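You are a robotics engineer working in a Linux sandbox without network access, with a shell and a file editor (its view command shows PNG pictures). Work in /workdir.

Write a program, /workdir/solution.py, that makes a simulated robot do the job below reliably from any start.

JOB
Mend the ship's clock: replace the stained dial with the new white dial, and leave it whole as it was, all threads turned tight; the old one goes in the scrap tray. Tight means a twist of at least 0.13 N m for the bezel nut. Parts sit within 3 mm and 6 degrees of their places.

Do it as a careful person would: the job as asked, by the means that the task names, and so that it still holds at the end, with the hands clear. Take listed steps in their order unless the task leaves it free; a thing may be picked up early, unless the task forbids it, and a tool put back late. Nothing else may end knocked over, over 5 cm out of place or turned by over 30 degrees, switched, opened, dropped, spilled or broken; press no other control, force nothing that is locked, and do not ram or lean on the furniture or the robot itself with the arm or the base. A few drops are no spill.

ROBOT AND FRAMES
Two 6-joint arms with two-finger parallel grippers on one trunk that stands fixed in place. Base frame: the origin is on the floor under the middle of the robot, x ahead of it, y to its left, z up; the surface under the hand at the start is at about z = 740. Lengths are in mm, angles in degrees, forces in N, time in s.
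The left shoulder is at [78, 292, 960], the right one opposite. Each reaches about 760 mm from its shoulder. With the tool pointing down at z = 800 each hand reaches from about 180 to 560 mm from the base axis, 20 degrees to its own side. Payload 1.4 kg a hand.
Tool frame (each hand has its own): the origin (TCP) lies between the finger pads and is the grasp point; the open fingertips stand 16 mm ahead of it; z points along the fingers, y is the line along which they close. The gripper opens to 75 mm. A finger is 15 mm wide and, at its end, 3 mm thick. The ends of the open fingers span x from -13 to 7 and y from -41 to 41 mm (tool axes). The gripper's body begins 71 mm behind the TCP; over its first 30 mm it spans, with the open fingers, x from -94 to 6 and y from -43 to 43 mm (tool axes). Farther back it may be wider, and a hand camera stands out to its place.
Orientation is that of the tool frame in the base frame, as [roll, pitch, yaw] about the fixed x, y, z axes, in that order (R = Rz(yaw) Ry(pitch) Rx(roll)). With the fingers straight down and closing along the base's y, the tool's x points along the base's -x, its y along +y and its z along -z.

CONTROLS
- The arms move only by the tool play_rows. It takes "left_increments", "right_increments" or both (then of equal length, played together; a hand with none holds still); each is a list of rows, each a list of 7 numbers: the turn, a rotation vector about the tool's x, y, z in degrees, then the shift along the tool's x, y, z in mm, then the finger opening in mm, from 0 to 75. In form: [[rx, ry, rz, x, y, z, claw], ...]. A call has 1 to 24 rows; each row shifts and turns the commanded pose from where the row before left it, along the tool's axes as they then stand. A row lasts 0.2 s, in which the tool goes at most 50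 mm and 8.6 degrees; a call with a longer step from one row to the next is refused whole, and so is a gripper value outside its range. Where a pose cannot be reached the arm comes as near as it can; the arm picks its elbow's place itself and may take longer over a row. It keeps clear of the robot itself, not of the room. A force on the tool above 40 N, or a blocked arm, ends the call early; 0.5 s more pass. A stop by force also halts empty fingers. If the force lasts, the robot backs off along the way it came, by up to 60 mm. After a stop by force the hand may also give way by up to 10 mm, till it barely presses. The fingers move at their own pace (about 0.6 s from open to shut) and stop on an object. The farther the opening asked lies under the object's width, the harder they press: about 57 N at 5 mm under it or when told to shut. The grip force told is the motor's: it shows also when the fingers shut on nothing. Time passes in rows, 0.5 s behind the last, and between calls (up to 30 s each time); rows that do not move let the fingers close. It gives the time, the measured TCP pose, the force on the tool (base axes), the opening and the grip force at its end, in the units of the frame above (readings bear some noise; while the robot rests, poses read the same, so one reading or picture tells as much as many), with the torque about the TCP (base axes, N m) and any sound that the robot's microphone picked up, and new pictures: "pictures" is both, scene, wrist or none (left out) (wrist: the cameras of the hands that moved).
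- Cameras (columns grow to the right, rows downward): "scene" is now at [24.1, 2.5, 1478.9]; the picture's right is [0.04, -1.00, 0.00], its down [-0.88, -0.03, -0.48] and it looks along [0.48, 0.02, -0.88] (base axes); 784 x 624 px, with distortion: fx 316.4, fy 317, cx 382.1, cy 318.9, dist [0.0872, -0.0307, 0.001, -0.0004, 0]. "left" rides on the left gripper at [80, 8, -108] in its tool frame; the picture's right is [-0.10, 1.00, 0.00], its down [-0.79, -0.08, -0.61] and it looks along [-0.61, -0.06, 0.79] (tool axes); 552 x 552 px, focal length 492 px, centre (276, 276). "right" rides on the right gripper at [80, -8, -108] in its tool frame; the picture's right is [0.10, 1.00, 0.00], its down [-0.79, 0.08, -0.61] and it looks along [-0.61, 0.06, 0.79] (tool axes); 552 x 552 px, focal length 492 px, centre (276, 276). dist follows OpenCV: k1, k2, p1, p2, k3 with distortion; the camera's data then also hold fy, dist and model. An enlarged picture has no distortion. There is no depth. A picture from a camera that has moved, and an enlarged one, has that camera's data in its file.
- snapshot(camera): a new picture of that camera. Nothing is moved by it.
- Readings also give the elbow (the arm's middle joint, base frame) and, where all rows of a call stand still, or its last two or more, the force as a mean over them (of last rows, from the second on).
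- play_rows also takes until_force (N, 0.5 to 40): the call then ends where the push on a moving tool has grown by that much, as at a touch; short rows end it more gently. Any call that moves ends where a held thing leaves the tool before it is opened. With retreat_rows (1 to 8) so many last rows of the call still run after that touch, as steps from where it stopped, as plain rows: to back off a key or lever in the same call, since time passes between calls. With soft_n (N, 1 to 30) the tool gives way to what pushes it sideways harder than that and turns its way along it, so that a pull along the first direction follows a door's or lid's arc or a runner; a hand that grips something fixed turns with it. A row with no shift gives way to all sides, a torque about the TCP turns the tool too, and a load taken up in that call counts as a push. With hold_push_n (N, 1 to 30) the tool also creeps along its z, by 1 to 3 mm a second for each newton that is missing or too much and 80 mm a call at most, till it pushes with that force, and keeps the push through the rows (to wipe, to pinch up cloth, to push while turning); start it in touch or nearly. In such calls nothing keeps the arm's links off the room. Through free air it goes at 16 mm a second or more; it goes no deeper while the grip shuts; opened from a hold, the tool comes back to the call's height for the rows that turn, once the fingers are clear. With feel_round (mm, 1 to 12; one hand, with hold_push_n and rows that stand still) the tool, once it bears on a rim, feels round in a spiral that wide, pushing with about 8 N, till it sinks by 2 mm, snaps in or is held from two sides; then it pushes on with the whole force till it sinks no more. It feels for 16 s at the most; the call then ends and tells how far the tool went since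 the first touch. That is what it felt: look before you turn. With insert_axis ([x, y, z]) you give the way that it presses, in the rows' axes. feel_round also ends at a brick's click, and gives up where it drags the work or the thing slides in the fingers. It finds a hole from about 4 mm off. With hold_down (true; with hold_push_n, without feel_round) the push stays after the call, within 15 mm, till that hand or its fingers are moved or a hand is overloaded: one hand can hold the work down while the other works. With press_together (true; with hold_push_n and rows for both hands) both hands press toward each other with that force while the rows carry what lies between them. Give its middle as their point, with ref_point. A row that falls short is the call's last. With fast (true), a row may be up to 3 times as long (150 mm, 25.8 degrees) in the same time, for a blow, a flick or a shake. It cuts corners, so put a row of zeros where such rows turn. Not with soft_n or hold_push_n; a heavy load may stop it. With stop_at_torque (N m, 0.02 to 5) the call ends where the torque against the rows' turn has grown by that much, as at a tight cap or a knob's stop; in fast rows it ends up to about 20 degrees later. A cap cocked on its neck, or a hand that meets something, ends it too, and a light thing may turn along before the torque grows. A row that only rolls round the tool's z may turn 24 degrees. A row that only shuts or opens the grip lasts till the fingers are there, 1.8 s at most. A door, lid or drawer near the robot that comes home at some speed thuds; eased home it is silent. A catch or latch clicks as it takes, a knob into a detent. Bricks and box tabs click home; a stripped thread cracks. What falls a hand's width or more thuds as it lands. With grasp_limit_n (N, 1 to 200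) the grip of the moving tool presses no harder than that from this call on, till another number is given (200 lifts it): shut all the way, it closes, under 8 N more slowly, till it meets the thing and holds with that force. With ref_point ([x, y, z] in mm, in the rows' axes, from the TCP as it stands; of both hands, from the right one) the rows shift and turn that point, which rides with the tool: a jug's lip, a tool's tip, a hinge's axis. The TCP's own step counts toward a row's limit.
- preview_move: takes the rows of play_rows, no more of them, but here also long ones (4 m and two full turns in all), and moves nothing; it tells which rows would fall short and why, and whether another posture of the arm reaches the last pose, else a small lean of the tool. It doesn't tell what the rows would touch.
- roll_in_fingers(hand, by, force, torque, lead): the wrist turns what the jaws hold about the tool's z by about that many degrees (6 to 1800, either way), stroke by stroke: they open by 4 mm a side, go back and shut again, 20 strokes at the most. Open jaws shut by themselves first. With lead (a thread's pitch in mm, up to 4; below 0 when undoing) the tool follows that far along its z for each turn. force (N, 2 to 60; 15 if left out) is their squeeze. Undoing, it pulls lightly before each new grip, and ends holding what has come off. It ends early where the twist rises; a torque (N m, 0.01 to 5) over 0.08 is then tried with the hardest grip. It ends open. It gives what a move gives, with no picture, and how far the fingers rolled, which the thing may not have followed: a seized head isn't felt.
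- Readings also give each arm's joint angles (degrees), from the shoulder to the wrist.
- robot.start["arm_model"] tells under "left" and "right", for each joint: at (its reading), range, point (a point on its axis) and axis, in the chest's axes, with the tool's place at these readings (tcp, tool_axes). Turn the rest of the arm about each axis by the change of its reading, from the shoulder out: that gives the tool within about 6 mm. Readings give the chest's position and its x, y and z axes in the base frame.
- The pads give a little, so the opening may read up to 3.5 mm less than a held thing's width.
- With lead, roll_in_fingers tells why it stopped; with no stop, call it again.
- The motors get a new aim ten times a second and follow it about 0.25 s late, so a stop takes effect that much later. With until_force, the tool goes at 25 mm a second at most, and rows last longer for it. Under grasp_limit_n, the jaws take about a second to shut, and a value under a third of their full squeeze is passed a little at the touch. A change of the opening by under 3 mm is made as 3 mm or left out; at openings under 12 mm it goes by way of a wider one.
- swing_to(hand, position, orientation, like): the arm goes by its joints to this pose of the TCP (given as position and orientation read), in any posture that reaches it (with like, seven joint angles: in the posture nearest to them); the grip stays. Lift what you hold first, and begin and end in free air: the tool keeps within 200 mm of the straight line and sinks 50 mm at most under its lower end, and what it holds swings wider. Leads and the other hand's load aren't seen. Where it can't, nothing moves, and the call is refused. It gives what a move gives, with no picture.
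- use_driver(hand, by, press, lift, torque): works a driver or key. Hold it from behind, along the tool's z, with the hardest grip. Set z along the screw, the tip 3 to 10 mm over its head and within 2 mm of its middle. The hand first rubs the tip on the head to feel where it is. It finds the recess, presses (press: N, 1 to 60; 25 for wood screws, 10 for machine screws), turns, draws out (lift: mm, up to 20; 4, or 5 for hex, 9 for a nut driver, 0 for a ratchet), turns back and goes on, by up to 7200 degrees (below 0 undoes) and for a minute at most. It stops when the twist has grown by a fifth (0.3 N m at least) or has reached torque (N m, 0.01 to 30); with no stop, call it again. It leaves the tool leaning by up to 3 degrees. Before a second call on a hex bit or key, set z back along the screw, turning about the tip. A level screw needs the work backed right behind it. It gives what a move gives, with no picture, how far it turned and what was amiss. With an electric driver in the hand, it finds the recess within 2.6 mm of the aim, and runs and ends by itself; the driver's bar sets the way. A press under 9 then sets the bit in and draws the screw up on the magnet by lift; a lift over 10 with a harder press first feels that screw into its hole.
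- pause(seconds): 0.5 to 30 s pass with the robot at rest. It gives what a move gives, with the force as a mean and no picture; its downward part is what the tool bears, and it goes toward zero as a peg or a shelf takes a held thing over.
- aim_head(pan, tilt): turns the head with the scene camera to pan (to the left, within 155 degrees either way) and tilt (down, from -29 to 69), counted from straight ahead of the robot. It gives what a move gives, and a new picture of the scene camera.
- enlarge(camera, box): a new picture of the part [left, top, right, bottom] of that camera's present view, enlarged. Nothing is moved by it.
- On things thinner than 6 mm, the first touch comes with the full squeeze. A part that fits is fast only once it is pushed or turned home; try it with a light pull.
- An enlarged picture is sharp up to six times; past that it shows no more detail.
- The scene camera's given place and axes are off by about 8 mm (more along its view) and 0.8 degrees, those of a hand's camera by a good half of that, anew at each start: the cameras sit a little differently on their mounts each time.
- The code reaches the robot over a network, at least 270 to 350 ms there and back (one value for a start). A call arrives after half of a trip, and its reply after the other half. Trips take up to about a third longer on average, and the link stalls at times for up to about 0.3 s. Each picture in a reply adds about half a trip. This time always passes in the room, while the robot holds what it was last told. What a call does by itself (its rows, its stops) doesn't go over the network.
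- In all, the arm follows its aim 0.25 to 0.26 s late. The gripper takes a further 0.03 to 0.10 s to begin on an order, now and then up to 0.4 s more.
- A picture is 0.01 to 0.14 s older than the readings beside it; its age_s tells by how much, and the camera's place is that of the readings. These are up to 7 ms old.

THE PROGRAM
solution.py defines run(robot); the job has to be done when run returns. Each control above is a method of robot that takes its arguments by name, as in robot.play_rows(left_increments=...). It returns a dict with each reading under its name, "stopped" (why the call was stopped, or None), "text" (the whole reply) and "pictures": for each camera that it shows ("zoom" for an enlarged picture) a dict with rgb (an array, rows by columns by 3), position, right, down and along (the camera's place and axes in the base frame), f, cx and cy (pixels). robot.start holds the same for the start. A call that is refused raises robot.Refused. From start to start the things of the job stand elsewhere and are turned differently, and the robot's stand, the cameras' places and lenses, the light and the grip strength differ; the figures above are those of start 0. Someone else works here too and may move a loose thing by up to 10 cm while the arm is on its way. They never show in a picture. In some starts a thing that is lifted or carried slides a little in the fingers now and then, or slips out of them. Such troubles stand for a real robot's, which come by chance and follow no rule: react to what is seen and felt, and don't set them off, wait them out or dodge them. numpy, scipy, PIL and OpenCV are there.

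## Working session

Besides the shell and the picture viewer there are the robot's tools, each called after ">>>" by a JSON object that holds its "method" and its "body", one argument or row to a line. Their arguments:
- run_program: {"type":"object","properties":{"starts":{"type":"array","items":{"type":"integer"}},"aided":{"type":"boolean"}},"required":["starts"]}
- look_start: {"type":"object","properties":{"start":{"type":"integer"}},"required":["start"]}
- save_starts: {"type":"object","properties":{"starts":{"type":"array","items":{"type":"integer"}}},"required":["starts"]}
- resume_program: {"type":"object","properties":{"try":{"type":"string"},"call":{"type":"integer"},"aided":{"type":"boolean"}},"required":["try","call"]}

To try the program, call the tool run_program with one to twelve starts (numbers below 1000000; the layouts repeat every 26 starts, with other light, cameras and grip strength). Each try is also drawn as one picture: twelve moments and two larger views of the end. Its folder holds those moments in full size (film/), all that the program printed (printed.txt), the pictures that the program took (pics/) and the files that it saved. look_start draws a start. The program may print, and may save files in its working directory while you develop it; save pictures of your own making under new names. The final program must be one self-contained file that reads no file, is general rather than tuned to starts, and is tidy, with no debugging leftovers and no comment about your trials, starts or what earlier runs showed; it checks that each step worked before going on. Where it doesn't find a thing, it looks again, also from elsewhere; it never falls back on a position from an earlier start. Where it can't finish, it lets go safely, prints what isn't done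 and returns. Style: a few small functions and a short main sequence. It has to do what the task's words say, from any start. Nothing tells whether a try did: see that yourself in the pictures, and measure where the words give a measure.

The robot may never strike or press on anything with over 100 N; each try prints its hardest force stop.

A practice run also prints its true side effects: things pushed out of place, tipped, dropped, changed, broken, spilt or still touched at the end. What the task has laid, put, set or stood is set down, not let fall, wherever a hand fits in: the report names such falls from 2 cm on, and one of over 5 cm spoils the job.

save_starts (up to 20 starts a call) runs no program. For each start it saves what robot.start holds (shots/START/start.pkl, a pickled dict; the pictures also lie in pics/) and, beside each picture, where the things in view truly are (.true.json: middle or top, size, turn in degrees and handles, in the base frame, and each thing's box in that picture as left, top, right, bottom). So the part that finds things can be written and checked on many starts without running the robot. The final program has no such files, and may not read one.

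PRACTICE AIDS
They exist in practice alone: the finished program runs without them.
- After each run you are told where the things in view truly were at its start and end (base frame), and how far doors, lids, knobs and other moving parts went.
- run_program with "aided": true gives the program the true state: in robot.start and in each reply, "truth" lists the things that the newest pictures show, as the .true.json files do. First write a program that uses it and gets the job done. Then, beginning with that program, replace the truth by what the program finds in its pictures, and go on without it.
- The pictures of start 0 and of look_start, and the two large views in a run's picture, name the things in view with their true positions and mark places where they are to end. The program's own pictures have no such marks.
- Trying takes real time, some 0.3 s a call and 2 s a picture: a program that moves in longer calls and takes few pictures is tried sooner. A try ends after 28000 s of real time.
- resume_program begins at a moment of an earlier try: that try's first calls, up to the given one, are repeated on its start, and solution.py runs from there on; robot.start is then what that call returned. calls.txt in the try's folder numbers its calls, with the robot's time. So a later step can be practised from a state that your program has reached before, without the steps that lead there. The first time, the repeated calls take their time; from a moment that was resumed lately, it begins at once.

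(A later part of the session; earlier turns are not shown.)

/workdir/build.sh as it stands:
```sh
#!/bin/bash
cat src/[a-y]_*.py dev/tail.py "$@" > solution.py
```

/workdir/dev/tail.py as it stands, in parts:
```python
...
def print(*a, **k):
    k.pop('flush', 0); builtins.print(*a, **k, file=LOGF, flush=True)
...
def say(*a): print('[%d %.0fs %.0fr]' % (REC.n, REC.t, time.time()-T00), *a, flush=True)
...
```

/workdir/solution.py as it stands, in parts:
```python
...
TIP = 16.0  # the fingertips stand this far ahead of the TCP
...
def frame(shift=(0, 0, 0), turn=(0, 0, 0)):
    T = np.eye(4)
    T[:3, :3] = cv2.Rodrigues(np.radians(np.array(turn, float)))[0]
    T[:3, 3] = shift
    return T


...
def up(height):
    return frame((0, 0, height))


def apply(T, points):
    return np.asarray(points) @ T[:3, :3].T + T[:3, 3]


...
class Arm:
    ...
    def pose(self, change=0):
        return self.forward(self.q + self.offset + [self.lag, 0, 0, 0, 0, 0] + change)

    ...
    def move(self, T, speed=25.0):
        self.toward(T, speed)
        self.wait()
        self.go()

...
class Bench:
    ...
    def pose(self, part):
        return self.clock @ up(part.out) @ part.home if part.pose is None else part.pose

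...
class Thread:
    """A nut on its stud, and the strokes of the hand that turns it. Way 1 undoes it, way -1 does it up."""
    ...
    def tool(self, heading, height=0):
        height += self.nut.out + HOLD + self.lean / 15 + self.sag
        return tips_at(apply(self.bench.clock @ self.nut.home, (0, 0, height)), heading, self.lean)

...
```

```bash
cd /workdir && cat > dev/x14.py <<'E'

# ======== nuts only; the miss after each stroke is logged, and twice a finger is put outside the nut
def job(b):
    return [(unscrew, n) for n in b.nuts] + [(screw_on, n) for n in b.nuts]
_keep = Thread.keep_on
MISS = []
def keep_on(s, heading):
    s.count = getattr(s, 'count', 0) + 1
    k, undoing = B.nuts.index(s.nut), heading == s.ends[0]
    forced = (k, undoing, s.count) in ((0, True, 3), (1, False, 2)) and not getattr(s.nut, 'done%d' % undoing, 0)
    if forced:
        setattr(s.nut, 'done%d' % undoing, 1)
        T = s.tool(heading)
        out = max((frame((0, y, 0)) for y in (-31, 31)), key=lambda F: norm((T @ F - B.clock)[:2, 3]))
        s.arm.move(up(25) @ T); s.arm.move(up(25) @ T @ out); s.arm.move(T @ out, 8); s.arm.move(T, 8)
    m = apply(s.tool(0, -s.sag) - s.arm.pose(), (0, 0, TIP))
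    say('MISS', k, undoing, s.count, m, 'forced' * forced)
    MISS.append((norm(m[:2]), forced))
    _keep(s, heading)
Thread.keep_on = keep_on
_main = main
def main(robot):
    try: _main(robot)
    finally:
        d = [m for m, f in MISS if not f]
        builtins.print('strokes', len(d), 'miss 50/90/max', np.percentile(d, [50, 90, 100]).round(1), 'over 14:', sum(m > 14 for m in d), 'forced', [round(float(m)) for m, f in MISS if f])
E
./build.sh dev/x0.py dev/x2.py dev/x14.py && python -c "import ast;ast.parse(open('solution.py').read())"
```

```text
(no output)
```

>>> {"method": "run_program", "body": {
  "starts": [177,150,157,172,173,162],
  "aided": true
}}

```text
start 177: the program ran to its end; ended at 960 s after 312 calls; force stops 0; side effects: none; picture: runs/046_start177/film.png
truly, at the start (base frame, mm): clock case middle [452.0, 8.0, 783.0], turned -100.0 degrees; white dial middle [241.0, 155.0, 745.0], turned -107.0 degrees; glazed bezel middle [437.0, 11.0, 800.0], turned -100.0 degrees; hour hand middle [454.0, 17.0, 792.0], turned -100.0 degrees; minute hand middle [452.0, -6.0, 800.0], turned -100.0 degrees; bezel nut middle [471.0, -58.0, 822.0], turned -100.0 degrees; bezel nut middle [493.0, 63.0, 822.0], turned -100.0 degrees; bezel nut middle [377.0, 22.0, 822.0], turned -100.0 degrees; stained dial middle [449.0, 9.0, 789.0], turned -100.0 degrees; scrap tray top [430.0, -232.0, 744.0], turned -90.0 degrees; scrap tray middle [430.0, -232.0, 748.0], turned -90.0 degrees; ship clock leaflet middle [704.0, 29.0, 873.0], turned -87.0 degrees
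truly, at the end (base frame, mm): clock case middle [451.0, 9.0, 783.0], turned -100.0 degrees; white dial middle [241.0, 155.0, 745.0], turned -107.0 degrees; glazed bezel middle [437.0, 11.0, 800.0], turned -101.0 degrees; hour hand middle [453.0, 17.0, 792.0], turned -100.0 degrees; minute hand middle [451.0, -6.0, 800.0], turned -100.0 degrees; bezel nut middle [470.0, -57.0, 822.0], turned 93.0 degrees; bezel nut middle [492.0, 64.0, 822.0], turned 98.0 degrees; bezel nut middle [376.0, 23.0, 822.0], turned 36.0 degrees; stained dial middle [448.0, 9.0, 789.0], turned -100.0 degrees; scrap tray top [430.0, -232.0, 744.0], turned -90.0 degrees; red lock knob middle [288.0, 472.0, 746.0], turned -90.0 degrees; steel clamp nut middle [230.0, 472.0, 747.0], turned -90.0 degrees; rest saddle middle [366.0, 474.0, 759.0], turned -90.0 degrees; tail runner middle [300.0, 582.0, 766.0], turned -90.0 degrees; tailstock middle [458.0, 469.0, 780.0], turned -90.0 degrees; scrap tray middle [430.0, -232.0, 748.0], turned -90.0 degrees
ALL DONE
strokes 56 miss 50/90/max [1.7 2.8 3.8] over 14: 0 forced [27, 20]
calls 312 sim 959.6 real 1037

start 150: the program ran to its end; ended at 970 s after 320 calls; force stops 0; side effects: none; picture: runs/046_start150/film.png
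truly, at the start (base frame, mm): clock case middle [435.0, 73.0, 783.0], turned -26.0 degrees; white dial middle [402.0, 293.0, 745.0], turned -73.0 degrees; glazed bezel middle [429.0, 59.0, 800.0], turned -26.0 degrees; hour hand middle [428.0, 77.0, 792.0], turned -26.0 degrees; minute hand middle [449.0, 69.0, 800.0], turned -26.0 degrees; bezel nut middle [504.0, 73.0, 822.0], turned -26.0 degrees; bezel nut middle [393.0, 127.0, 822.0], turned -26.0 degrees; bezel nut middle [402.0, 4.0, 822.0], turned -26.0 degrees; stained dial middle [434.0, 70.0, 789.0], turned -26.0 degrees; scrap tray middle [480.0, -232.0, 748.0], turned -90.0 degrees; steel clamp nut middle [280.0, 472.0, 747.0], turned -90.0 degrees; red lock knob middle [338.0, 472.0, 746.0], turned -90.0 degrees; rest saddle middle [417.0, 474.0, 759.0], turned -90.0 degrees; tailstock middle [508.0, 469.0, 780.0], turned -90.0 degrees
truly, at the end (base frame, mm): clock case middle [435.0, 73.0, 783.0], turned -26.0 degrees; white dial middle [402.0, 293.0, 745.0], turned -73.0 degrees; glazed bezel middle [428.0, 60.0, 800.0], turned -26.0 degrees; hour hand middle [427.0, 77.0, 792.0], turned -26.0 degrees; minute hand middle [449.0, 69.0, 800.0], turned -26.0 degrees; bezel nut middle [503.0, 73.0, 822.0], turned 61.0 degrees; bezel nut middle [393.0, 127.0, 822.0], turned 146.0 degrees; bezel nut middle [401.0, 4.0, 822.0], turned 107.0 degrees; stained dial middle [433.0, 70.0, 789.0], turned -26.0 degrees; scrap tray top [480.0, -232.0, 744.0], turned -90.0 degrees; steel clamp nut middle [280.0, 472.0, 747.0], turned -90.0 degrees; red lock knob middle [338.0, 472.0, 746.0], turned -90.0 degrees; rest saddle middle [417.0, 474.0, 759.0], turned -90.0 degrees; tail runner middle [350.0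, 582.0, 766.0], turned -90.0 degrees; scrap tray middle [480.0, -232.0, 748.0], turned -90.0 degrees; tailstock middle [508.0, 469.0, 780.0], turned -90.0 degrees
ALL DONE
strokes 56 miss 50/90/max [2.  5.1 6. ] over 14: 0 forced [17, 29]
calls 320 sim 970.3 real 1036

start 157: the program ran to its end; ended at 1042 s after 339 calls; force stops 0; side effects: none; picture: runs/046_start157/film.png
truly, at the start (base frame, mm): clock case middle [487.0, 65.0, 783.0], turned -110.0 degrees; white dial middle [491.0, 292.0, 745.0], turned -86.0 degrees; glazed bezel middle [472.0, 70.0, 800.0], turned -110.0 degrees; hour hand middle [490.0, 73.0, 792.0], turned -110.0 degrees; minute hand middle [484.0, 51.0, 800.0], turned -110.0 degrees; bezel nut middle [494.0, -3.0, 822.0], turned -110.0 degrees; bezel nut middle [536.0, 113.0, 822.0], turned -110.0 degrees; bezel nut middle [415.0, 91.0, 822.0], turned -110.0 degrees; stained dial middle [483.0, 66.0, 789.0], turned -110.0 degrees; scrap tray top [419.0, -141.0, 744.0], turned -82.0 degrees; scrap tray middle [419.0, -141.0, 748.0], turned -82.0 degrees; steel clamp nut middle [280.0, 472.0, 747.0], turned -90.0 degrees; red lock knob middle [338.0, 472.0, 746.0], turned -90.0 degrees; rest saddle middle [416.0, 474.0, 759.0], turned -90.0 degrees; ship clock leaflet middle [710.0, 39.0, 873.0], turned -89.0 degrees
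truly, at the end (base frame, mm): clock case middle [486.0, 65.0, 783.0], turned -110.0 degrees; white dial middle [491.0, 292.0, 745.0], turned -86.0 degrees; glazed bezel middle [471.0, 71.0, 800.0], turned -110.0 degrees; hour hand middle [489.0, 74.0, 792.0], turned -110.0 degrees; minute hand middle [483.0, 51.0, 800.0], turned -110.0 degrees; bezel nut middle [493.0, -3.0, 822.0], turned -116.0 degrees; bezel nut middle [535.0, 113.0, 822.0], turned -67.0 degrees; bezel nut middle [414.0, 92.0, 822.0], turned 35.0 degrees; stained dial middle [483.0, 67.0, 789.0], turned -110.0 degrees; scrap tray top [419.0, -141.0, 744.0], turned -82.0 degrees; steel clamp nut middle [280.0, 472.0, 747.0], turned -90.0 degrees; red lock knob middle [338.0, 472.0, 746.0], turned -90.0 degrees; rest saddle middle [416.0, 474.0, 759.0], turned -90.0 degrees; tail runner middle [350.0, 582.0, 766.0], turned -90.0 degrees; tailstock middle [508.0, 469.0, 780.0], turned -90.0 degrees; scrap tray middle [419.0, -141.0, 748.0], turned -82.0 degrees
ALL DONE
strokes 80 miss 50/90/max [1.9 4.1 5.6] over 14: 0 forced [28, 19]
calls 339 sim 1041.6 real 1165

start 172: the program ran to its end; ended at 1013 s after 325 calls; force stops 0; side effects: none; picture: runs/046_start172/film.png
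truly, at the start (base frame, mm): clock case middle [494.0, 72.0, 783.0], turned -94.0 degrees; white dial middle [504.0, 300.0, 745.0], turned -66.0 degrees; glazed bezel middle [479.0, 73.0, 800.0], turned -94.0 degrees; hour hand middle [495.0, 80.0, 792.0], turned -94.0 degrees; minute hand middle [495.0, 57.0, 800.0], turned -94.0 degrees; bezel nut middle [520.0, 8.0, 822.0], turned -94.0 degrees; bezel nut middle [528.0, 131.0, 822.0], turned -94.0 degrees; bezel nut middle [418.0, 77.0, 822.0], turned -94.0 degrees; stained dial middle [490.0, 72.0, 789.0], turned -94.0 degrees; scrap tray top [530.0, -182.0, 744.0], turned -90.0 degrees; steel clamp nut middle [330.0, 522.0, 747.0], turned -90.0 degrees; red lock knob middle [388.0, 522.0, 746.0], turned -90.0 degrees; scrap tray middle [530.0, -182.0, 748.0], turned -90.0 degrees; rest saddle middle [467.0, 524.0, 759.0], turned -90.0 degrees; tailstock middle [558.0, 519.0, 780.0], turned -90.0 degrees
truly, at the end (base frame, mm): clock case middle [492.0, 70.0, 783.0], turned -95.0 degrees; white dial middle [504.0, 300.0, 745.0], turned -66.0 degrees; glazed bezel middle [477.0, 72.0, 800.0], turned -95.0 degrees; hour hand middle [493.0, 79.0, 792.0], turned -95.0 degrees; minute hand middle [493.0, 56.0, 800.0], turned -95.0 degrees; bezel nut middle [516.0, 6.0, 822.0], turned -112.0 degrees; bezel nut middle [528.0, 129.0, 822.0], turned 49.0 degrees; bezel nut middle [416.0, 78.0, 822.0], turned 75.0 degrees; stained dial middle [489.0, 71.0, 789.0], turned -95.0 degrees; scrap tray top [530.0, -182.0, 744.0], turned -90.0 degrees; steel clamp nut middle [330.0, 522.0, 747.0], turned -90.0 degrees; rest saddle middle [467.0, 524.0, 759.0], turned -90.0 degrees; tail runner middle [400.0, 632.0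, 766.0], turned -90.0 degrees; tailstock middle [558.0, 519.0, 780.0], turned -90.0 degrees; scrap tray middle [530.0, -182.0, 748.0], turned -90.0 degrees; black drill chuck middle [328.0, 737.0, 766.0], turned 10.0 degrees
ALL DONE
strokes 75 miss 50/90/max [2.4 3.5 5.3] over 14: 0 forced [15, 12]
calls 325 sim 1012.6 real 1107

start 173: the program ran to its end; ended at 1047 s after 345 calls; force stops 0; side effects: none; picture: runs/046_start173/film.png
truly, at the start (base frame, mm): clock case middle [489.0, 79.0, 783.0], turned -141.0 degrees; white dial middle [480.0, 332.0, 745.0], turned -134.0 degrees; glazed bezel middle [479.0, 91.0, 800.0], turned -141.0 degrees; minute hand middle [479.0, 68.0, 800.0], turned -141.0 degrees; bezel nut middle [459.0, 17.0, 822.0], turned -141.0 degrees; bezel nut middle [555.0, 94.0, 822.0], turned -141.0 degrees; bezel nut middle [441.0, 139.0, 822.0], turned -141.0 degrees; stained dial middle [486.0, 82.0, 789.0], turned -141.0 degrees; scrap tray middle [530.0, -182.0, 748.0], turned -90.0 degrees; steel clamp nut middle [330.0, 522.0, 747.0], turned -90.0 degrees; red lock knob middle [388.0, 522.0, 746.0], turned -90.0 degrees; rest saddle middle [466.0, 524.0, 759.0], turned -90.0 degrees; tailstock middle [558.0, 519.0, 780.0], turned -90.0 degrees; ship clock leaflet middle [747.0, 59.0, 873.0], turned -83.0 degrees
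truly, at the end (base frame, mm): clock case middle [489.0, 80.0, 783.0], turned -141.0 degrees; white dial middle [480.0, 332.0, 745.0], turned -134.0 degrees; glazed bezel middle [479.0, 92.0, 800.0], turned -141.0 degrees; hour hand middle [495.0, 85.0, 792.0], turned -141.0 degrees; minute hand middle [479.0, 69.0, 800.0], turned -141.0 degrees; bezel nut middle [460.0, 18.0, 822.0], turned 49.0 degrees; bezel nut middle [555.0, 96.0, 822.0], turned -61.0 degrees; bezel nut middle [347.0, 43.0, 746.0], turned 24.0 degrees; stained dial middle [486.0, 83.0, 789.0], turned -141.0 degrees; scrap tray top [530.0, -182.0, 744.0], turned -90.0 degrees; steel clamp nut middle [330.0, 522.0, 747.0], turned -90.0 degrees; red lock knob middle [388.0, 522.0, 746.0], turned -90.0 degrees; rest saddle middle [466.0, 524.0, 759.0], turned -90.0 degrees; tail runner middle [400.0, 632.0, 766.0], turned -90.0 degrees; tailstock middle [558.0, 519.0, 780.0], turned -90.0 degrees; scrap tray middle [530.0, -182.0, 748.0], turned -90.0 degrees
GAVE UP screw_on has failed for the bezel nut
strokes 62 miss 50/90/max [3.  4.6 5.2] over 14: 0 forced [27, 3]
calls 345 sim 1047.1 real 1110

start 162: the program ran to its end; ended at 1028 s after 360 calls; force stops 0; side effects: none; picture: runs/046_start162/film.png
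truly, at the start (base frame, mm): clock case middle [273.0, 100.0, 783.0], turned -96.0 degrees; white dial middle [399.0, -74.0, 745.0], turned 17.0 degrees; glazed bezel middle [258.0, 102.0, 800.0], turned -96.0 degrees; hour hand middle [274.0, 109.0, 792.0], turned -96.0 degrees; minute hand middle [273.0, 86.0, 800.0], turned -96.0 degrees; bezel nut middle [296.0, 36.0, 822.0], turned -96.0 degrees; bezel nut middle [309.0, 158.0, 822.0], turned -96.0 degrees; bezel nut middle [197.0, 109.0, 822.0], turned -96.0 degrees; stained dial middle [269.0, 101.0, 789.0], turned -96.0 degrees; scrap tray top [430.0, -232.0, 744.0], turned -90.0 degrees; scrap tray middle [430.0, -232.0, 748.0], turned -90.0 degrees; red lock knob middle [288.0, 472.0, 746.0], turned -90.0 degrees; rest saddle middle [366.0, 474.0, 759.0], turned -90.0 degrees; steel clamp nut middle [230.0, 472.0, 747.0], turned -90.0 degrees; tailstock middle [458.0, 469.0, 780.0], turned -90.0 degrees; tail runner middle [300.0, 582.0, 766.0], turned -90.0 degrees
truly, at the end (base frame, mm): clock case middle [272.0, 103.0, 783.0], turned -98.0 degrees; white dial middle [399.0, -74.0, 745.0], turned 17.0 degrees; glazed bezel middle [257.0, 104.0, 800.0], turned -98.0 degrees; hour hand middle [273.0, 111.0, 792.0], turned -98.0 degrees; minute hand middle [272.0, 88.0, 800.0], turned -98.0 degrees; bezel nut middle [293.0, 38.0, 822.0], turned 46.0 degrees; bezel nut middle [310.0, 159.0, 822.0], turned 72.0 degrees; bezel nut middle [196.0, 113.0, 822.0], turned -36.0 degrees; stained dial middle [268.0, 103.0, 789.0], turned -98.0 degrees; scrap tray top [430.0, -232.0, 744.0], turned -90.0 degrees; red lock knob middle [288.0, 472.0, 746.0], turned -90.0 degrees; steel clamp nut middle [230.0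, 472.0, 747.0], turned -90.0 degrees; rest saddle middle [366.0, 474.0, 759.0], turned -90.0 degrees; tail runner middle [300.0, 582.0, 766.0], turned -90.0 degrees; tailstock middle [458.0, 469.0, 780.0], turned -90.0 degrees; scrap tray middle [430.0, -232.0, 748.0], turned -90.0 degrees
ALL DONE
strokes 102 miss 50/90/max [1.7 3.1 3.7] over 14: 0 forced [28, 27]
calls 360 sim 1028.2 real 1114
```

```bash
cd /workdir && cp solution_final_040.py solution.py; for r in $(ls -d runs/* | tail -6); do echo "== $r"; grep -E "^(unscrew|screw_on)|forced" $r/log.txt | cut -c1-150; done
```

```text
== runs/046_start150
[27 80s 85r] MISS 0 True 3 [-10.71  13.66  -8.99] forced
[223 677s 713r] MISS 1 False 2 [28.69 -4.64 -1.84] forced
screw_on: the fingers do not get down beside the bezel nut
== runs/046_start157
[27 75s 83r] MISS 0 True 3 [18.04 20.91 -2.65] forced
[243 739s 790r] MISS 1 False 2 [-11.9   15.1  -16.28] forced
== runs/046_start162
[27 70s 74r] MISS 0 True 3 [-9.56 26.22 -1.56] forced
[246 695s 737r] MISS 1 False 2 [-27.13   1.75  -3.06] forced
== runs/046_start172
[27 74s 85r] MISS 0 True 3 [-13.57  -6.56  -7.13] forced
screw_on: the bezel nut is not in its place
[245 748s 806r] MISS 1 False 2 [-11.92  -3.71  -7.67] forced
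== runs/046_start173
[27 73s 75r] MISS 0 True 3 [-14.91  22.72  -1.09] forced
screw_on: the bezel nut is not in its place
screw_on: no grip serves for the bezel nut
screw_on: no grip serves for the bezel nut
[249 746s 810r] MISS 1 False 2 [ 2.84  1.54 -0.83] forced
screw_on: the clock is not in its place
screw_on: no grip serves for the bezel nut
screw_on: no grip serves for the bezel nut
screw_on: no grip serves for the bezel nut
== runs/046_start177
[27 72s 80r] MISS 0 True 3 [-26.33  -4.51  -1.52] forced
[225 683s 719r] MISS 1 False 2 [-19.31   4.05  -9.97] forced
```

```bash
cd /workdir && grep -nE "STEP|DONE|screw_on|visit|gauge|release|take |seek|thud|GAVE" runs/046_start173/log.txt | cut -c1-230; sed -n 60,100p dev/x2.py
```

```text
13:[13 31s 32r] STEP 0 unscrew bezel nut
49:[54 157s 175r] release bezel nut
51:[55 157s 176r] DONE [('clock case', [488, 79, 783], -141, 0), ('bezel nut', [385, 12, 746], 30, 0), ('bezel nut', [555, 94, 822], -141, 0), ('bezel nut', [441, 139, 822], -141, 0)] [382.52  15.91 741.32  -0.1   -0.1  101.78]
52:[55 157s 176r] STEP 1 unscrew bezel nut
98:[90 275s 319r] release bezel nut
100:[91 275s 319r] DONE [('clock case', [489, 79, 783], -141, 0), ('bezel nut', [385, 12, 746], 30, 0), ('bezel nut', [352, 99, 746], -86, 0), ('bezel nut', [441, 139, 822], -141, 0)] [352.28  94.7  743.22  -0.42   0.79 137.92]
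101:[91 275s 319r] STEP 2 unscrew bezel nut
134:[120 377s 417r] release bezel nut
136:[121 377s 418r] DONE [('clock case', [489, 79, 783], -141, 0), ('bezel nut', [385, 12, 746], 30, 0), ('bezel nut', [352, 99, 746], -86, 0), ('bezel nut', [347, 43, 746], 24, 0)] [340.06  46.18 741.25   0.14   0.32  87.97]
137:[121 377s 418r] STEP 3 screw_on bezel nut
142:[130 393s 426r] take bezel nut rel[  63.83  -45.4   -83.27    0.38   -0.21 -117.96] h=-83.3 tip [379.99  16.62  -2.12] head -38.1 z [-0.27 -0.65] aim-read [ 0.05  1.83 -8.2 ] F [0.22, -0.01, 4.47] T [0.1, 0.04, -0.02] w 18.2 5
166:[150 438s 476r] release bezel nut
169:[152 438s 478r] gauge bezel nut -> [ 0.79  0.41  6.05 -0.01 -0.03 -0.01] tip [454.    22.36  91.3 ] head 53.0 z [-0.26 -1.42] aim-read [0.15 1.48 5.04] F [-0.7, 1.6, 0.5] T [0.01, -0.05, 0.02] w 30.2 0.1
209:[182 560s 619r] gauge bezel nut -> [ 0.58  0.24  0.92 -0.21  0.04 -0.  ] tip [453.14  26.92 104.44] head 78.2 z [1.   6.08] aim-read [ 1.21 -0.48  6.25] F [0.8, 1.2, -0.7] T [-0.01, -0.04, -0.03] w 30.0 0.0
210:[182 560s 619r] DONE [('clock case', [489, 79, 783], -142, 0), ('bezel nut', [459, 17, 822], 46, 0), ('bezel nut', [352, 99, 746], -86, 0), ('bezel nut', [347, 43, 746], 24, 0)] [ 454.24   24.52  816.     -0.     -0.   -140.84
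211:[182 560s 619r] STEP 4 screw_on bezel nut
213:screw_on: the bezel nut is not in its place
215:[187 584s 639r] visit bezel nut -> 0.9511644878238893
217:screw_on: no grip serves for the bezel nut
221:[193 607s 668r] visit scrap tray -> 0.9549481438040679
223:[196 615s 672r] visit white dial -> 0.9175538953551418
225:[198 619s 675r] visit bezel nut -> 0.9894410440392084
226:screw_on: no grip serves for the bezel nut
231:[200 623s 681r] visit bezel nut -> 0.0
236:[204 632s 687r] visit bezel nut -> 0.0
238:[206 636s 689r] visit bezel nut -> 0.970393088818081
243:[214 654s 706r] take bezel nut rel[ 105.18 -151.09  -81.8     0.14    0.41  -81.23] h=-81.8 tip [375.73 150.9    2.16] head -42.4 z [ 17.68 -16.14] aim-read [ 1.84  2.23 -5.45] F [-2.5, 0.96, 4.97] T [0.01, 0.09, 0.03] w 18.4 
268:[234 700s 763r] release bezel nut
272:[236 700s 767r] gauge bezel nut -> [-0.25  0.99  2.49 -0.1  -0.49  0.01] tip [545.99 102.71  95.34] head -21.2 z [20.91 -9.13] aim-read [ 2.37 -2.14  4.  ] F [8.9, -3.7, 0.7] T [0.11, 0.02, -0.02] w 30.4 0.1
333:screw_on: the clock is not in its place
338:[283 879s 968r] gauge bezel nut -> None tip [497.74 120.39 140.37] head -27.0 z [ 4.41 -2.24] aim-read [ 1.48 -0.11  0.02] F [-5.85, 2.3, -1.93] T [0.01, -0.07, 0.06] w 75.0 0.0
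347:[285 884s 973r] visit bezel nut -> 0.0
356:[287 889s 977r] visit bezel nut -> 0.0
361:[291 898s 984r] visit bezel nut -> 0.0
366:[293 903s 988r] visit bezel nut -> 0.6278959772254471
371:[295 907s 991r] visit bezel nut -> 0.0
380:[297 910s 995r] visit bezel nut -> 0.0
389:[299 915s 1000r] visit bezel nut -> 0.0
398:[302 925s 1007r] visit bezel nut -> 0.0
403:[304 930s 1011r] visit bezel nut -> 0.0
404:[304 930s 1012r] visit bezel nut -> 0
409:[307 939s 1018r] visit bezel nut -> 0.5668366648798288
411:screw_on: no grip serves for the bezel nut
415:[313 962s 1042r] visit scrap tray -> 0.954054592867228
417:[316 970s 1046r] visit white dial -> 0.9008486851643549
419:[318 974s 1048r] visit bezel nut -> 0.96475116203905
424:[320 978s 1052r] visit bezel nut -> 0.0
425:[322 983s 1055r] visit bezel nut -> 0
430:[324 987s 1058r] visit bezel nut -> 0.0
435:[326 990s 1061r] visit bezel nut -> 0.0
440:[328 994s 1064r] visit bezel nut -> 0.0
445:[330 998s 1067r] visit bezel nut -> 0.5726309707025468
446:[330 998s 1068r] visit bezel nut -> 0
447:[330 998s 1068r] visit bezel nut -> 0
448:[330 998s 1068r] visit bezel nut -> 0
449:[330 998s 1068r] visit bezel nut -> 0
454:[332 1003s 1072r] visit bezel nut -> 0.0
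459:[334 1006s 1075r] visit bezel nut -> 0.0
464:[336 1010s 1077r] visit bezel nut -> 0.0
473:[338 1013s 1081r] visit bezel nut -> 0.0
482:[340 1020s 1086r] visit bezel nut -> 0.0
487:[342 1027s 1091r] visit bezel nut -> 0.0
488:[342 1027s 1092r] visit bezel nut -> 0
489:[342 1027s 1092r] visit bezel nut -> 0
490:[342 1027s 1092r] visit bezel nut -> 0
492:screw_on: no grip serves for the bezel nut
497:[344 1038s 1103r] visit bezel nut -> 0.6611861007471116
499:screw_on: no grip serves for the bezel nut
500:[344 1038s 1108r] GAVE UP screw_on has failed for the bezel nut
def seek(b, part):
    try: _seek(b, part)
    finally:
        T = b.pose(part); say('SEEK', part.name, T[:3, 3], 'yaw %.0f tilt %.0f' % (yaw_of(T), tilt_of(T)), 'home' if part.pose is None else 'ASTRAY' if part.astray else '', REC.true(part.name))
Bench.seek = seek
```

```bash
cd /workdir && cat src/e_table.py; cat lg.sh ov.py
```

```text
# ---------------------------------------------------------------- the table, as the scene camera sees it

CELL = 2.0
PLAN = np.stack(np.meshgrid(np.arange(150, 850, CELL), np.arange(-450, 600, CELL), TABLE, indexing='ij'), -1)[:, :, 0]
WOOD, WHITE, RED = (0.8, 0.38), (0.34, -0.1), (1.65, 0.42)  # tints, counted from the mat's


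def near(pose, radius):
    return norm(PLAN[..., :2] - pose[:2, 3], axis=2) < radius


def margin_of(mask):
    return CELL * cv2.distanceTransform(np.pad(mask, 1).astype(np.uint8), cv2.DIST_L2, 5)[1:-1, 1:-1]


def blobs(mask):
    """The convex hull, as a mask, of each patch of a mask; the largest first."""
    outlines = cv2.findContours(mask.astype(np.uint8), cv2.RETR_EXTERNAL, cv2.CHAIN_APPROX_SIMPLE)[0]
    for hull in sorted(map(cv2.convexHull, outlines), key=cv2.contourArea, reverse=True)[:30]:
        yield cv2.fillConvexPoly(np.zeros(mask.shape, np.uint8), hull, 1) > 0


class Survey:
    """A plan of the table's colours."""

    def __init__(self, robot, correction):
        self.view = View(robot.enlarge(camera='scene', box=[162, 160, 622, 500])['pictures']['zoom'])
        self.eye = inv(correction @ self.view.camera)
        uv = self.view.pixels(apply(self.eye, PLAN)).astype(np.float32)
        colour = cv2.remap(self.view.colour, uv, None, cv2.INTER_LINEAR, borderMode=cv2.BORDER_REPLICATE)
        tint = colour - np.median(colour[colour[..., 1] < np.percentile(colour[..., 1], 10) + 0.15], 0)
        self.mat, wood, self.red, grey = (norm(tint[..., 1:] - shade, axis=2) < width
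                                          for shade, width in (((0, 0), 0.19), (WOOD, 0.17), (RED, 0.6), (WHITE, 0.15)))
        self.white = grey & (tint[..., 0] > 0)
        self.things = cv2.morphologyEx((~self.mat & ~wood).astype(np.uint8), cv2.MORPH_OPEN, np.ones((4, 4))) > 0
        self.area = next(blobs(self.mat))
        self.brass = self.area & (tint[..., 2] > 0.2) & ~self.red & ~wood
        leaflets = [blob for blob in blobs(self.white & ~self.area) if blob.sum() * CELL ** 2 > 15000]
        self.leaflets = sum(leaflets, np.zeros_like(self.mat))
        self.slope = TABLE + 3 * (margin_of(self.leaflets) - margin_of(~self.leaflets) + 10)

    def disc(self, mask, radius, clear):
        """The place on the table where a mask best fills a disc, and leaves a band empty from clear on."""
        off = CELL * np.hypot(*np.ogrid[-70:71, -70:71])
        inner, band = off < radius, (off > clear) & (off < clear + 15)
        score = cv2.filter2D(mask.astype(np.float32), -1, inner / inner.sum() - band / band.sum(), borderType=cv2.BORDER_CONSTANT)
        if score.max() < 0.25:
            raise Trouble('a thing is not in sight')
        return flat(*PLAN[score > 0.97 * score.max()].mean(0))

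    def find(self, shape, guess, turns, span):
        """Fit a thing within span of guess; first roughly, then finely."""
        def moved(x):
            return guess @ flat(x[1], x[2], 0, x[0])
        for turns, span in ((turns, span), (range(-10, 11, 2), 15)):
            guess = moved(locate(self.view, shape, lambda x: self.eye @ moved(x), [200, 50, 50], span, [(t,) for t in turns], 3)[1])
        return guess

    def blueness(self, points):
        col, row = self.view.pixels(apply(self.eye, points)).round().astype(int).T
        return -self.view.colour[row, col, 2].mean()

    def hit_by(self, points):
        """Whether any point lies in a leaflet or well under the table."""
        cells = np.clip((points[:, :2] - PLAN[0, 0, :2]) / CELL, 0, np.array(self.mat.shape) - 1).astype(int)
        return (np.maximum(self.slope[tuple(cells.T)], TABLE - 15) > points[:, 2]).any()


#!/bin/bash
# lg.sh run from to [fits]
awk -v a=$2 -v b=$3 'match($0,/^ *\[([0-9]+) /){n=substr($0,RSTART,RLENGTH); gsub(/[^0-9]/,"",n); n+=0} match($0,/fit@[0-9]+/){n=substr($0,RSTART+4,RLENGTH-4)+0} n>=a && n<=b' runs/$1/log.txt | { if [ -z "$4" ]; then grep -v 'fit@'; else cat; fi; } | grep -v '  stroke' | sed -E 's/ +/ /g; s/\[ /[/g; s/ [0-9]+s [0-9]+r\]/]/; s/ T \[[^]]*\]//; s/; the commanded pose.*//' | cut -c1-${W:-200}
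import sys,pickle,cv2,numpy as np
# ov.py run cols size n1 n2 ... : pictures of calls (with fit overlays); 'a-b' ranges; prefix r = raw
st,log,F=pickle.load(open(f'runs/{sys.argv[1]}/log.pkl','rb')); cols,sz=int(sys.argv[2]),int(sys.argv[3]); ims=[]
for a in sys.argv[4:]:
    raw=a[0]=='r'; a=a.lstrip('r'); ns=range(int(a.split('-')[0]),int(a.split('-')[-1])+1)
    for n in ns:
        if n>len(log): continue
        for c,p in log[n-1][2]['pictures'].items():
            im=cv2.imdecode(p['rgb'],1)[...,::-1].copy(); k=sz/max(im.shape[:2]); im=cv2.resize(im,None,fx=k,fy=k,interpolation=cv2.INTER_AREA if k<1 else cv2.INTER_CUBIC); t=str(n)
            for j,f in enumerate([f for f in F if f['n']==n and not raw]):
                t+=' q%.2f'%f['q']
                for u,o in zip((f['uv']+.5)*k-.5,f['ok']):
                    if abs(u).max()<3000: cv2.circle(im,tuple(int(x*16) for x in u),14 if o else 8,[(255,0,255),(0,0,255),(255,255,0)][j%3] if o else (128,128,128),-1,cv2.LINE_AA,4)
            c=np.zeros((sz,sz,3),np.uint8); c[:im.shape[0],:im.shape[1]]=im; cv2.putText(c,t,(5,18),0,.55,(0,0,255),2); ims.append(c)
cols=min(cols,len(ims))
while len(ims)%cols: ims.append(ims[0]*0)
cv2.imwrite('tmp/a.png',np.vstack([np.hstack(ims[i:i+cols]) for i in range(0,len(ims),cols)]))
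```

```bash
cd /workdir && W=230 ./lg.sh 046_start173 182 207 1 | grep -v "fit@.*q=0.[0-4]" | cut -c1-230; echo ......; W=200 ./lg.sh 046_start173 236 283 1 | cut -c1-170| tail -45; grep -n SEEK runs/046_start173/log.txt | cut -c1-260; python ov.py 046_start173 4 380 184 187 198 206 268-283
```

```text
 fit@182 q=0.83 n=123 [-0. -0.29 -0.55 0.92 0.19 0.1 ]
[182] gauge bezel nut -> [0.58 0.24 0.92 -0.21 0.04 -0. ] tip [453.14 26.92 104.44] head 78.2 z [1. 6.08] aim-read [1.21 -0.48 6.25] F [0.8, 1.2, -0.7] w 30.0 0.0
[182] DONE [('clock case', [489, 79, 783], -142, 0), ('bezel nut', [459, 17, 822], 46, 0), ('bezel nut', [352, 99, 746], -86, 0), ('bezel nut', [347, 43, 746], 24, 0)] [454.24 24.52 816. -0. -0. -140.84]
[182] STEP 4 screw_on bezel nut
screw_on: the bezel nut is not in its place
 fit@187 q=0.95 n=27 [-0. -8.93 -45.98 0.62 -0.08 0.07]
[187] visit bezel nut -> 0.9511644878238893
[187] SEEK bezel nut [343.36 48.72 740.62] yaw 138 tilt 0 [('bezel nut', [459, 17, 822], 46, 0), ('bezel nut', [379, 146, 746], -85, 0), ('bezel nut', [347, 43, 746], 24, 0)]
screw_on: no grip serves for the bezel nut
 fit@189 q=0.98 n=105 [-2.18 0.13 -10.84 0.17 -0.01 -0.03]
 fit@190 q=0.88 n=1192 [-0.05 -0.77 1.74 -0.09 -0.68 1.18 -1.44 -0.51 0.1 ]
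 fit@193 q=0.95 n=203 [0.95 2.26 -4.58 -3.93 -0.63 0.67]
[193] visit scrap tray -> 0.9549481438040679
 fit@196 q=0.92 n=275 [-0. -5.55 10.3 -0.46 0.06 -0.3 ]
[196] visit white dial -> 0.9175538953551418
 fit@198 q=0.99 n=24 [-0. 3.61 -1.73 0.12 0.06 -0.09]
[198] visit bezel nut -> 0.9894410440392084
screw_on: no grip serves for the bezel nut
[200] visit bezel nut -> 0.0
[204] visit bezel nut -> 0.0
 fit@206 q=0.97 n=123 [-0.01 -10.66 -4.69 0.88 -0.13 -0.12]
[206] visit bezel nut -> 0.970393088818081
[206] SEEK bezel nut [374.58 150.51 740.88] yaw 138 tilt 0 [('bezel nut', [459, 17, 822], 46, 0), ('bezel nut', [379, 146, 746], -85, 0), ('bezel nut', [347, 43, 746], 24, 0)]
......
[236] gauge bezel nut -> [-0.25 0.99 2.49 -0.1 -0.49 0.01] tip [545.99 102.71 95.34] head -21.2 z [20.91 -9.13] aim-read [2.37 -2.14 4. ] F [8.9, -3.7, 0.7] w 30.4 0.1
 fit@238 q=0.69 n=273 [0.08 0.03 0.04 -0.15 -0.06 0.13 0.28 0.27 -0.34]
 fit@238 q=0.78 n=274 [1.52 -0.3 3.83 -0.09 -0.03 0.01 -0.01 0.27 -0.07]
 fit@240 q=0.68 n=298 [0.01 0. 0.01 -0. -0.02 0.02 0.05 0.06 -0.06]
 fit@240 q=0.75 n=298 [0.21 -1.13 1.92 0.03 -0.01 -0.07 -0.17 0.17 0.02]
[242] approach bezel nut tip [552.69 99.78 86.45] head 37.6 z [14.57 11.54] aim-read [0.98 -1.84 -1.47] F [-4.1, 0.7, -0.2] w 30.4 0.2
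 fit@244 q=0.61 n=318 [0.05 0.03 -0.03 -0.04 0.03 -0.08 -0.12 0.11 -0.11]
 fit@244 q=0.63 n=313 [0.39 0.58 0.56 -0.06 0.08 -0.07 -0.23 0.11 0.05]
[244] MISS 1 False 1 [2.81 -3.32 3.05] 
[249] MISS 1 False 2 [2.84 1.54 -0.83] forced
[250] MISS 1 False 3 [5.01 -1.33 1.16] 
[251] MISS 1 False 4 [4.31 -1.25 -1.01] 
 fit@253 q=0.67 n=312 [0.06 0.03 -0.01 -0.06 -0.07 -0.09 -0.07 0.16 -0.15]
 fit@253 q=0.67 n=313 [0.56 -0.01 1.48 -0.04 -0.06 -0.12 -0.21 0.16 0.02]
[253] MISS 1 False 5 [0.05 -0.63 -3.01] 
[254] MISS 1 False 6 [0.87 -0.9 -1.7 ] 
[255] MISS 1 False 7 [3.89 -1.57 1.02] 
[256] MISS 1 False 8 [3.76 -2.11 2.61] 
 fit@258 q=0.61 n=341 [0.02 -0.01 -0. 0.15 0.01 0.02 0.02 0.01 -0.05]
 fit@258 q=0.55 n=331 [-0.39 0.93 -2.47 0. 0.15 0.07 0.06 0.03 -0.02]
[258] MISS 1 False 9 [5.13 -1.09 2.11] 
[259] MISS 1 False 10 [2.81 -0.13 -2.51] 
[260] MISS 1 False 11 [3.43 -1.24 1.49] 
[261] MISS 1 False 12 [3.81 -2.06 -3.19] 
 fit@263 q=0.68 n=333 [-0.08 -0.04 0.01 0.11 -0.04 -0.02 -0.07 -0.17 0.25]
 fit@263 q=0.71 n=332 [-0.78 -1.03 -0.88 0.1 -0.03 -0.05 -0.07 -0.01 0.04]
[263] MISS 1 False 13 [3.62 -1.59 -0.03] 
[264] MISS 1 False 14 [4.22 -2.27 2.32] 
[265] MISS 1 False 15 [3.68 -1.43 2.16] 
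[266] MISS 1 False 16 [-0.34 -0.4 -2.59] 
 fit@268 q=0.77 n=311 [-0.07 -0.01 -0.01 -0.02 -0.44 -0.29 -0.13 -0.09 0.21]
 fit@268 q=0.81 n=314 [-1.06 -0.14 -2.01 0.06 -0.47 -0.24 0.04 0.11 -0.02]
[268] MISS 1 False 17 [0.08 0.03 -5.19] 
[269] MISS 1 False 18 [0.47 -0.5 0.09] 
 [270 play_rows] stopped in row 7 (left hand): the torque grew by the amount asked
 [273 play_rows] stopped in row 8 (left hand): the torque grew by the amount asked
[274] tighten bezel nut -> True tip [554.75 101.58 83.73] head 37.9 z [15.29 11.77] aim-read [-1.54 0.6 -2.17] F [-8.3, 4.9, -1.2] w 30.4 0.1
 fit@276 q=0.29 n=297 [-0.01 -0. 0.07 -0.21 0.38 0.39 0.33 0.1 -0.11]
 fit@276 q=0.36 n=307 [3.32 -0.82 5.58 -0.08 0.26 0.33 0.35 0.09 -0.16]
screw_on: the clock is not in its place
 fit@279 q=0.99 n=105 [-2.53 0.26 -11.27 0.27 0.01 -0.02]
 fit@280 q=0.91 n=1166 [-1.15 0.54 -1.93 0.31 0.94 -0.76 1.73 0.17 0.41]
 fit@282 q=0.91 n=858 [0.06 0.02 0.01 -0.01 -0.03 -0.03 -0.03 -0.12 -0.12]
 fit@283 q=0.22 n=129 [-0. -0.44 -0.54 -1.53 0.05 -0.12]
[283] gauge bezel nut -> None tip [497.74 120.39 140.37] head -27.0 z [4.41 -2.24] aim-read [1.48 -0.11 0.02] F [-5.85, 2.3, -1.93] w 75.0 0.0
216:[187 584s 639r] SEEK bezel nut [343.36  48.72 740.62] yaw 138 tilt 0  [('bezel nut', [459, 17, 822], 46, 0), ('bezel nut', [379, 146, 746], -85, 0), ('bezel nut', [347, 43, 746], 24, 0)]
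239:[206 636s 689r] SEEK bezel nut [374.58 150.51 740.88] yaw 138 tilt 0  [('bezel nut', [459, 17, 822], 46, 0), ('bezel nut', [379, 146, 746], -85, 0), ('bezel nut', [347, 43, 746], 24, 0)]
410:[307 939s 1018r] SEEK bezel nut [669.27 215.87 738.46] yaw 98 tilt 0  [('bezel nut', [460, 18, 822], 49, 0), ('bezel nut', [555, 96, 822], -61, 0), ('bezel nut', [347, 43, 746], 24, 0)]
491:[342 1027s 1092r] SEEK bezel nut [635.02 104.85 743.91] yaw 98 tilt 52 ASTRAY [('bezel nut', [460, 18, 822], 49, 0), ('bezel nut', [555, 96, 822], -61, 0), ('bezel nut', [347, 43, 746], 24, 0)]
498:[344 1038s 1103r] SEEK bezel nut [633.78 111.19 743.75] yaw 98 tilt 51 ASTRAY [('bezel nut', [460, 18, 822], 49, 0), ('bezel nut', [555, 96, 822], -61, 0), ('bezel nut', [347, 43, 746], 24, 0)]
```

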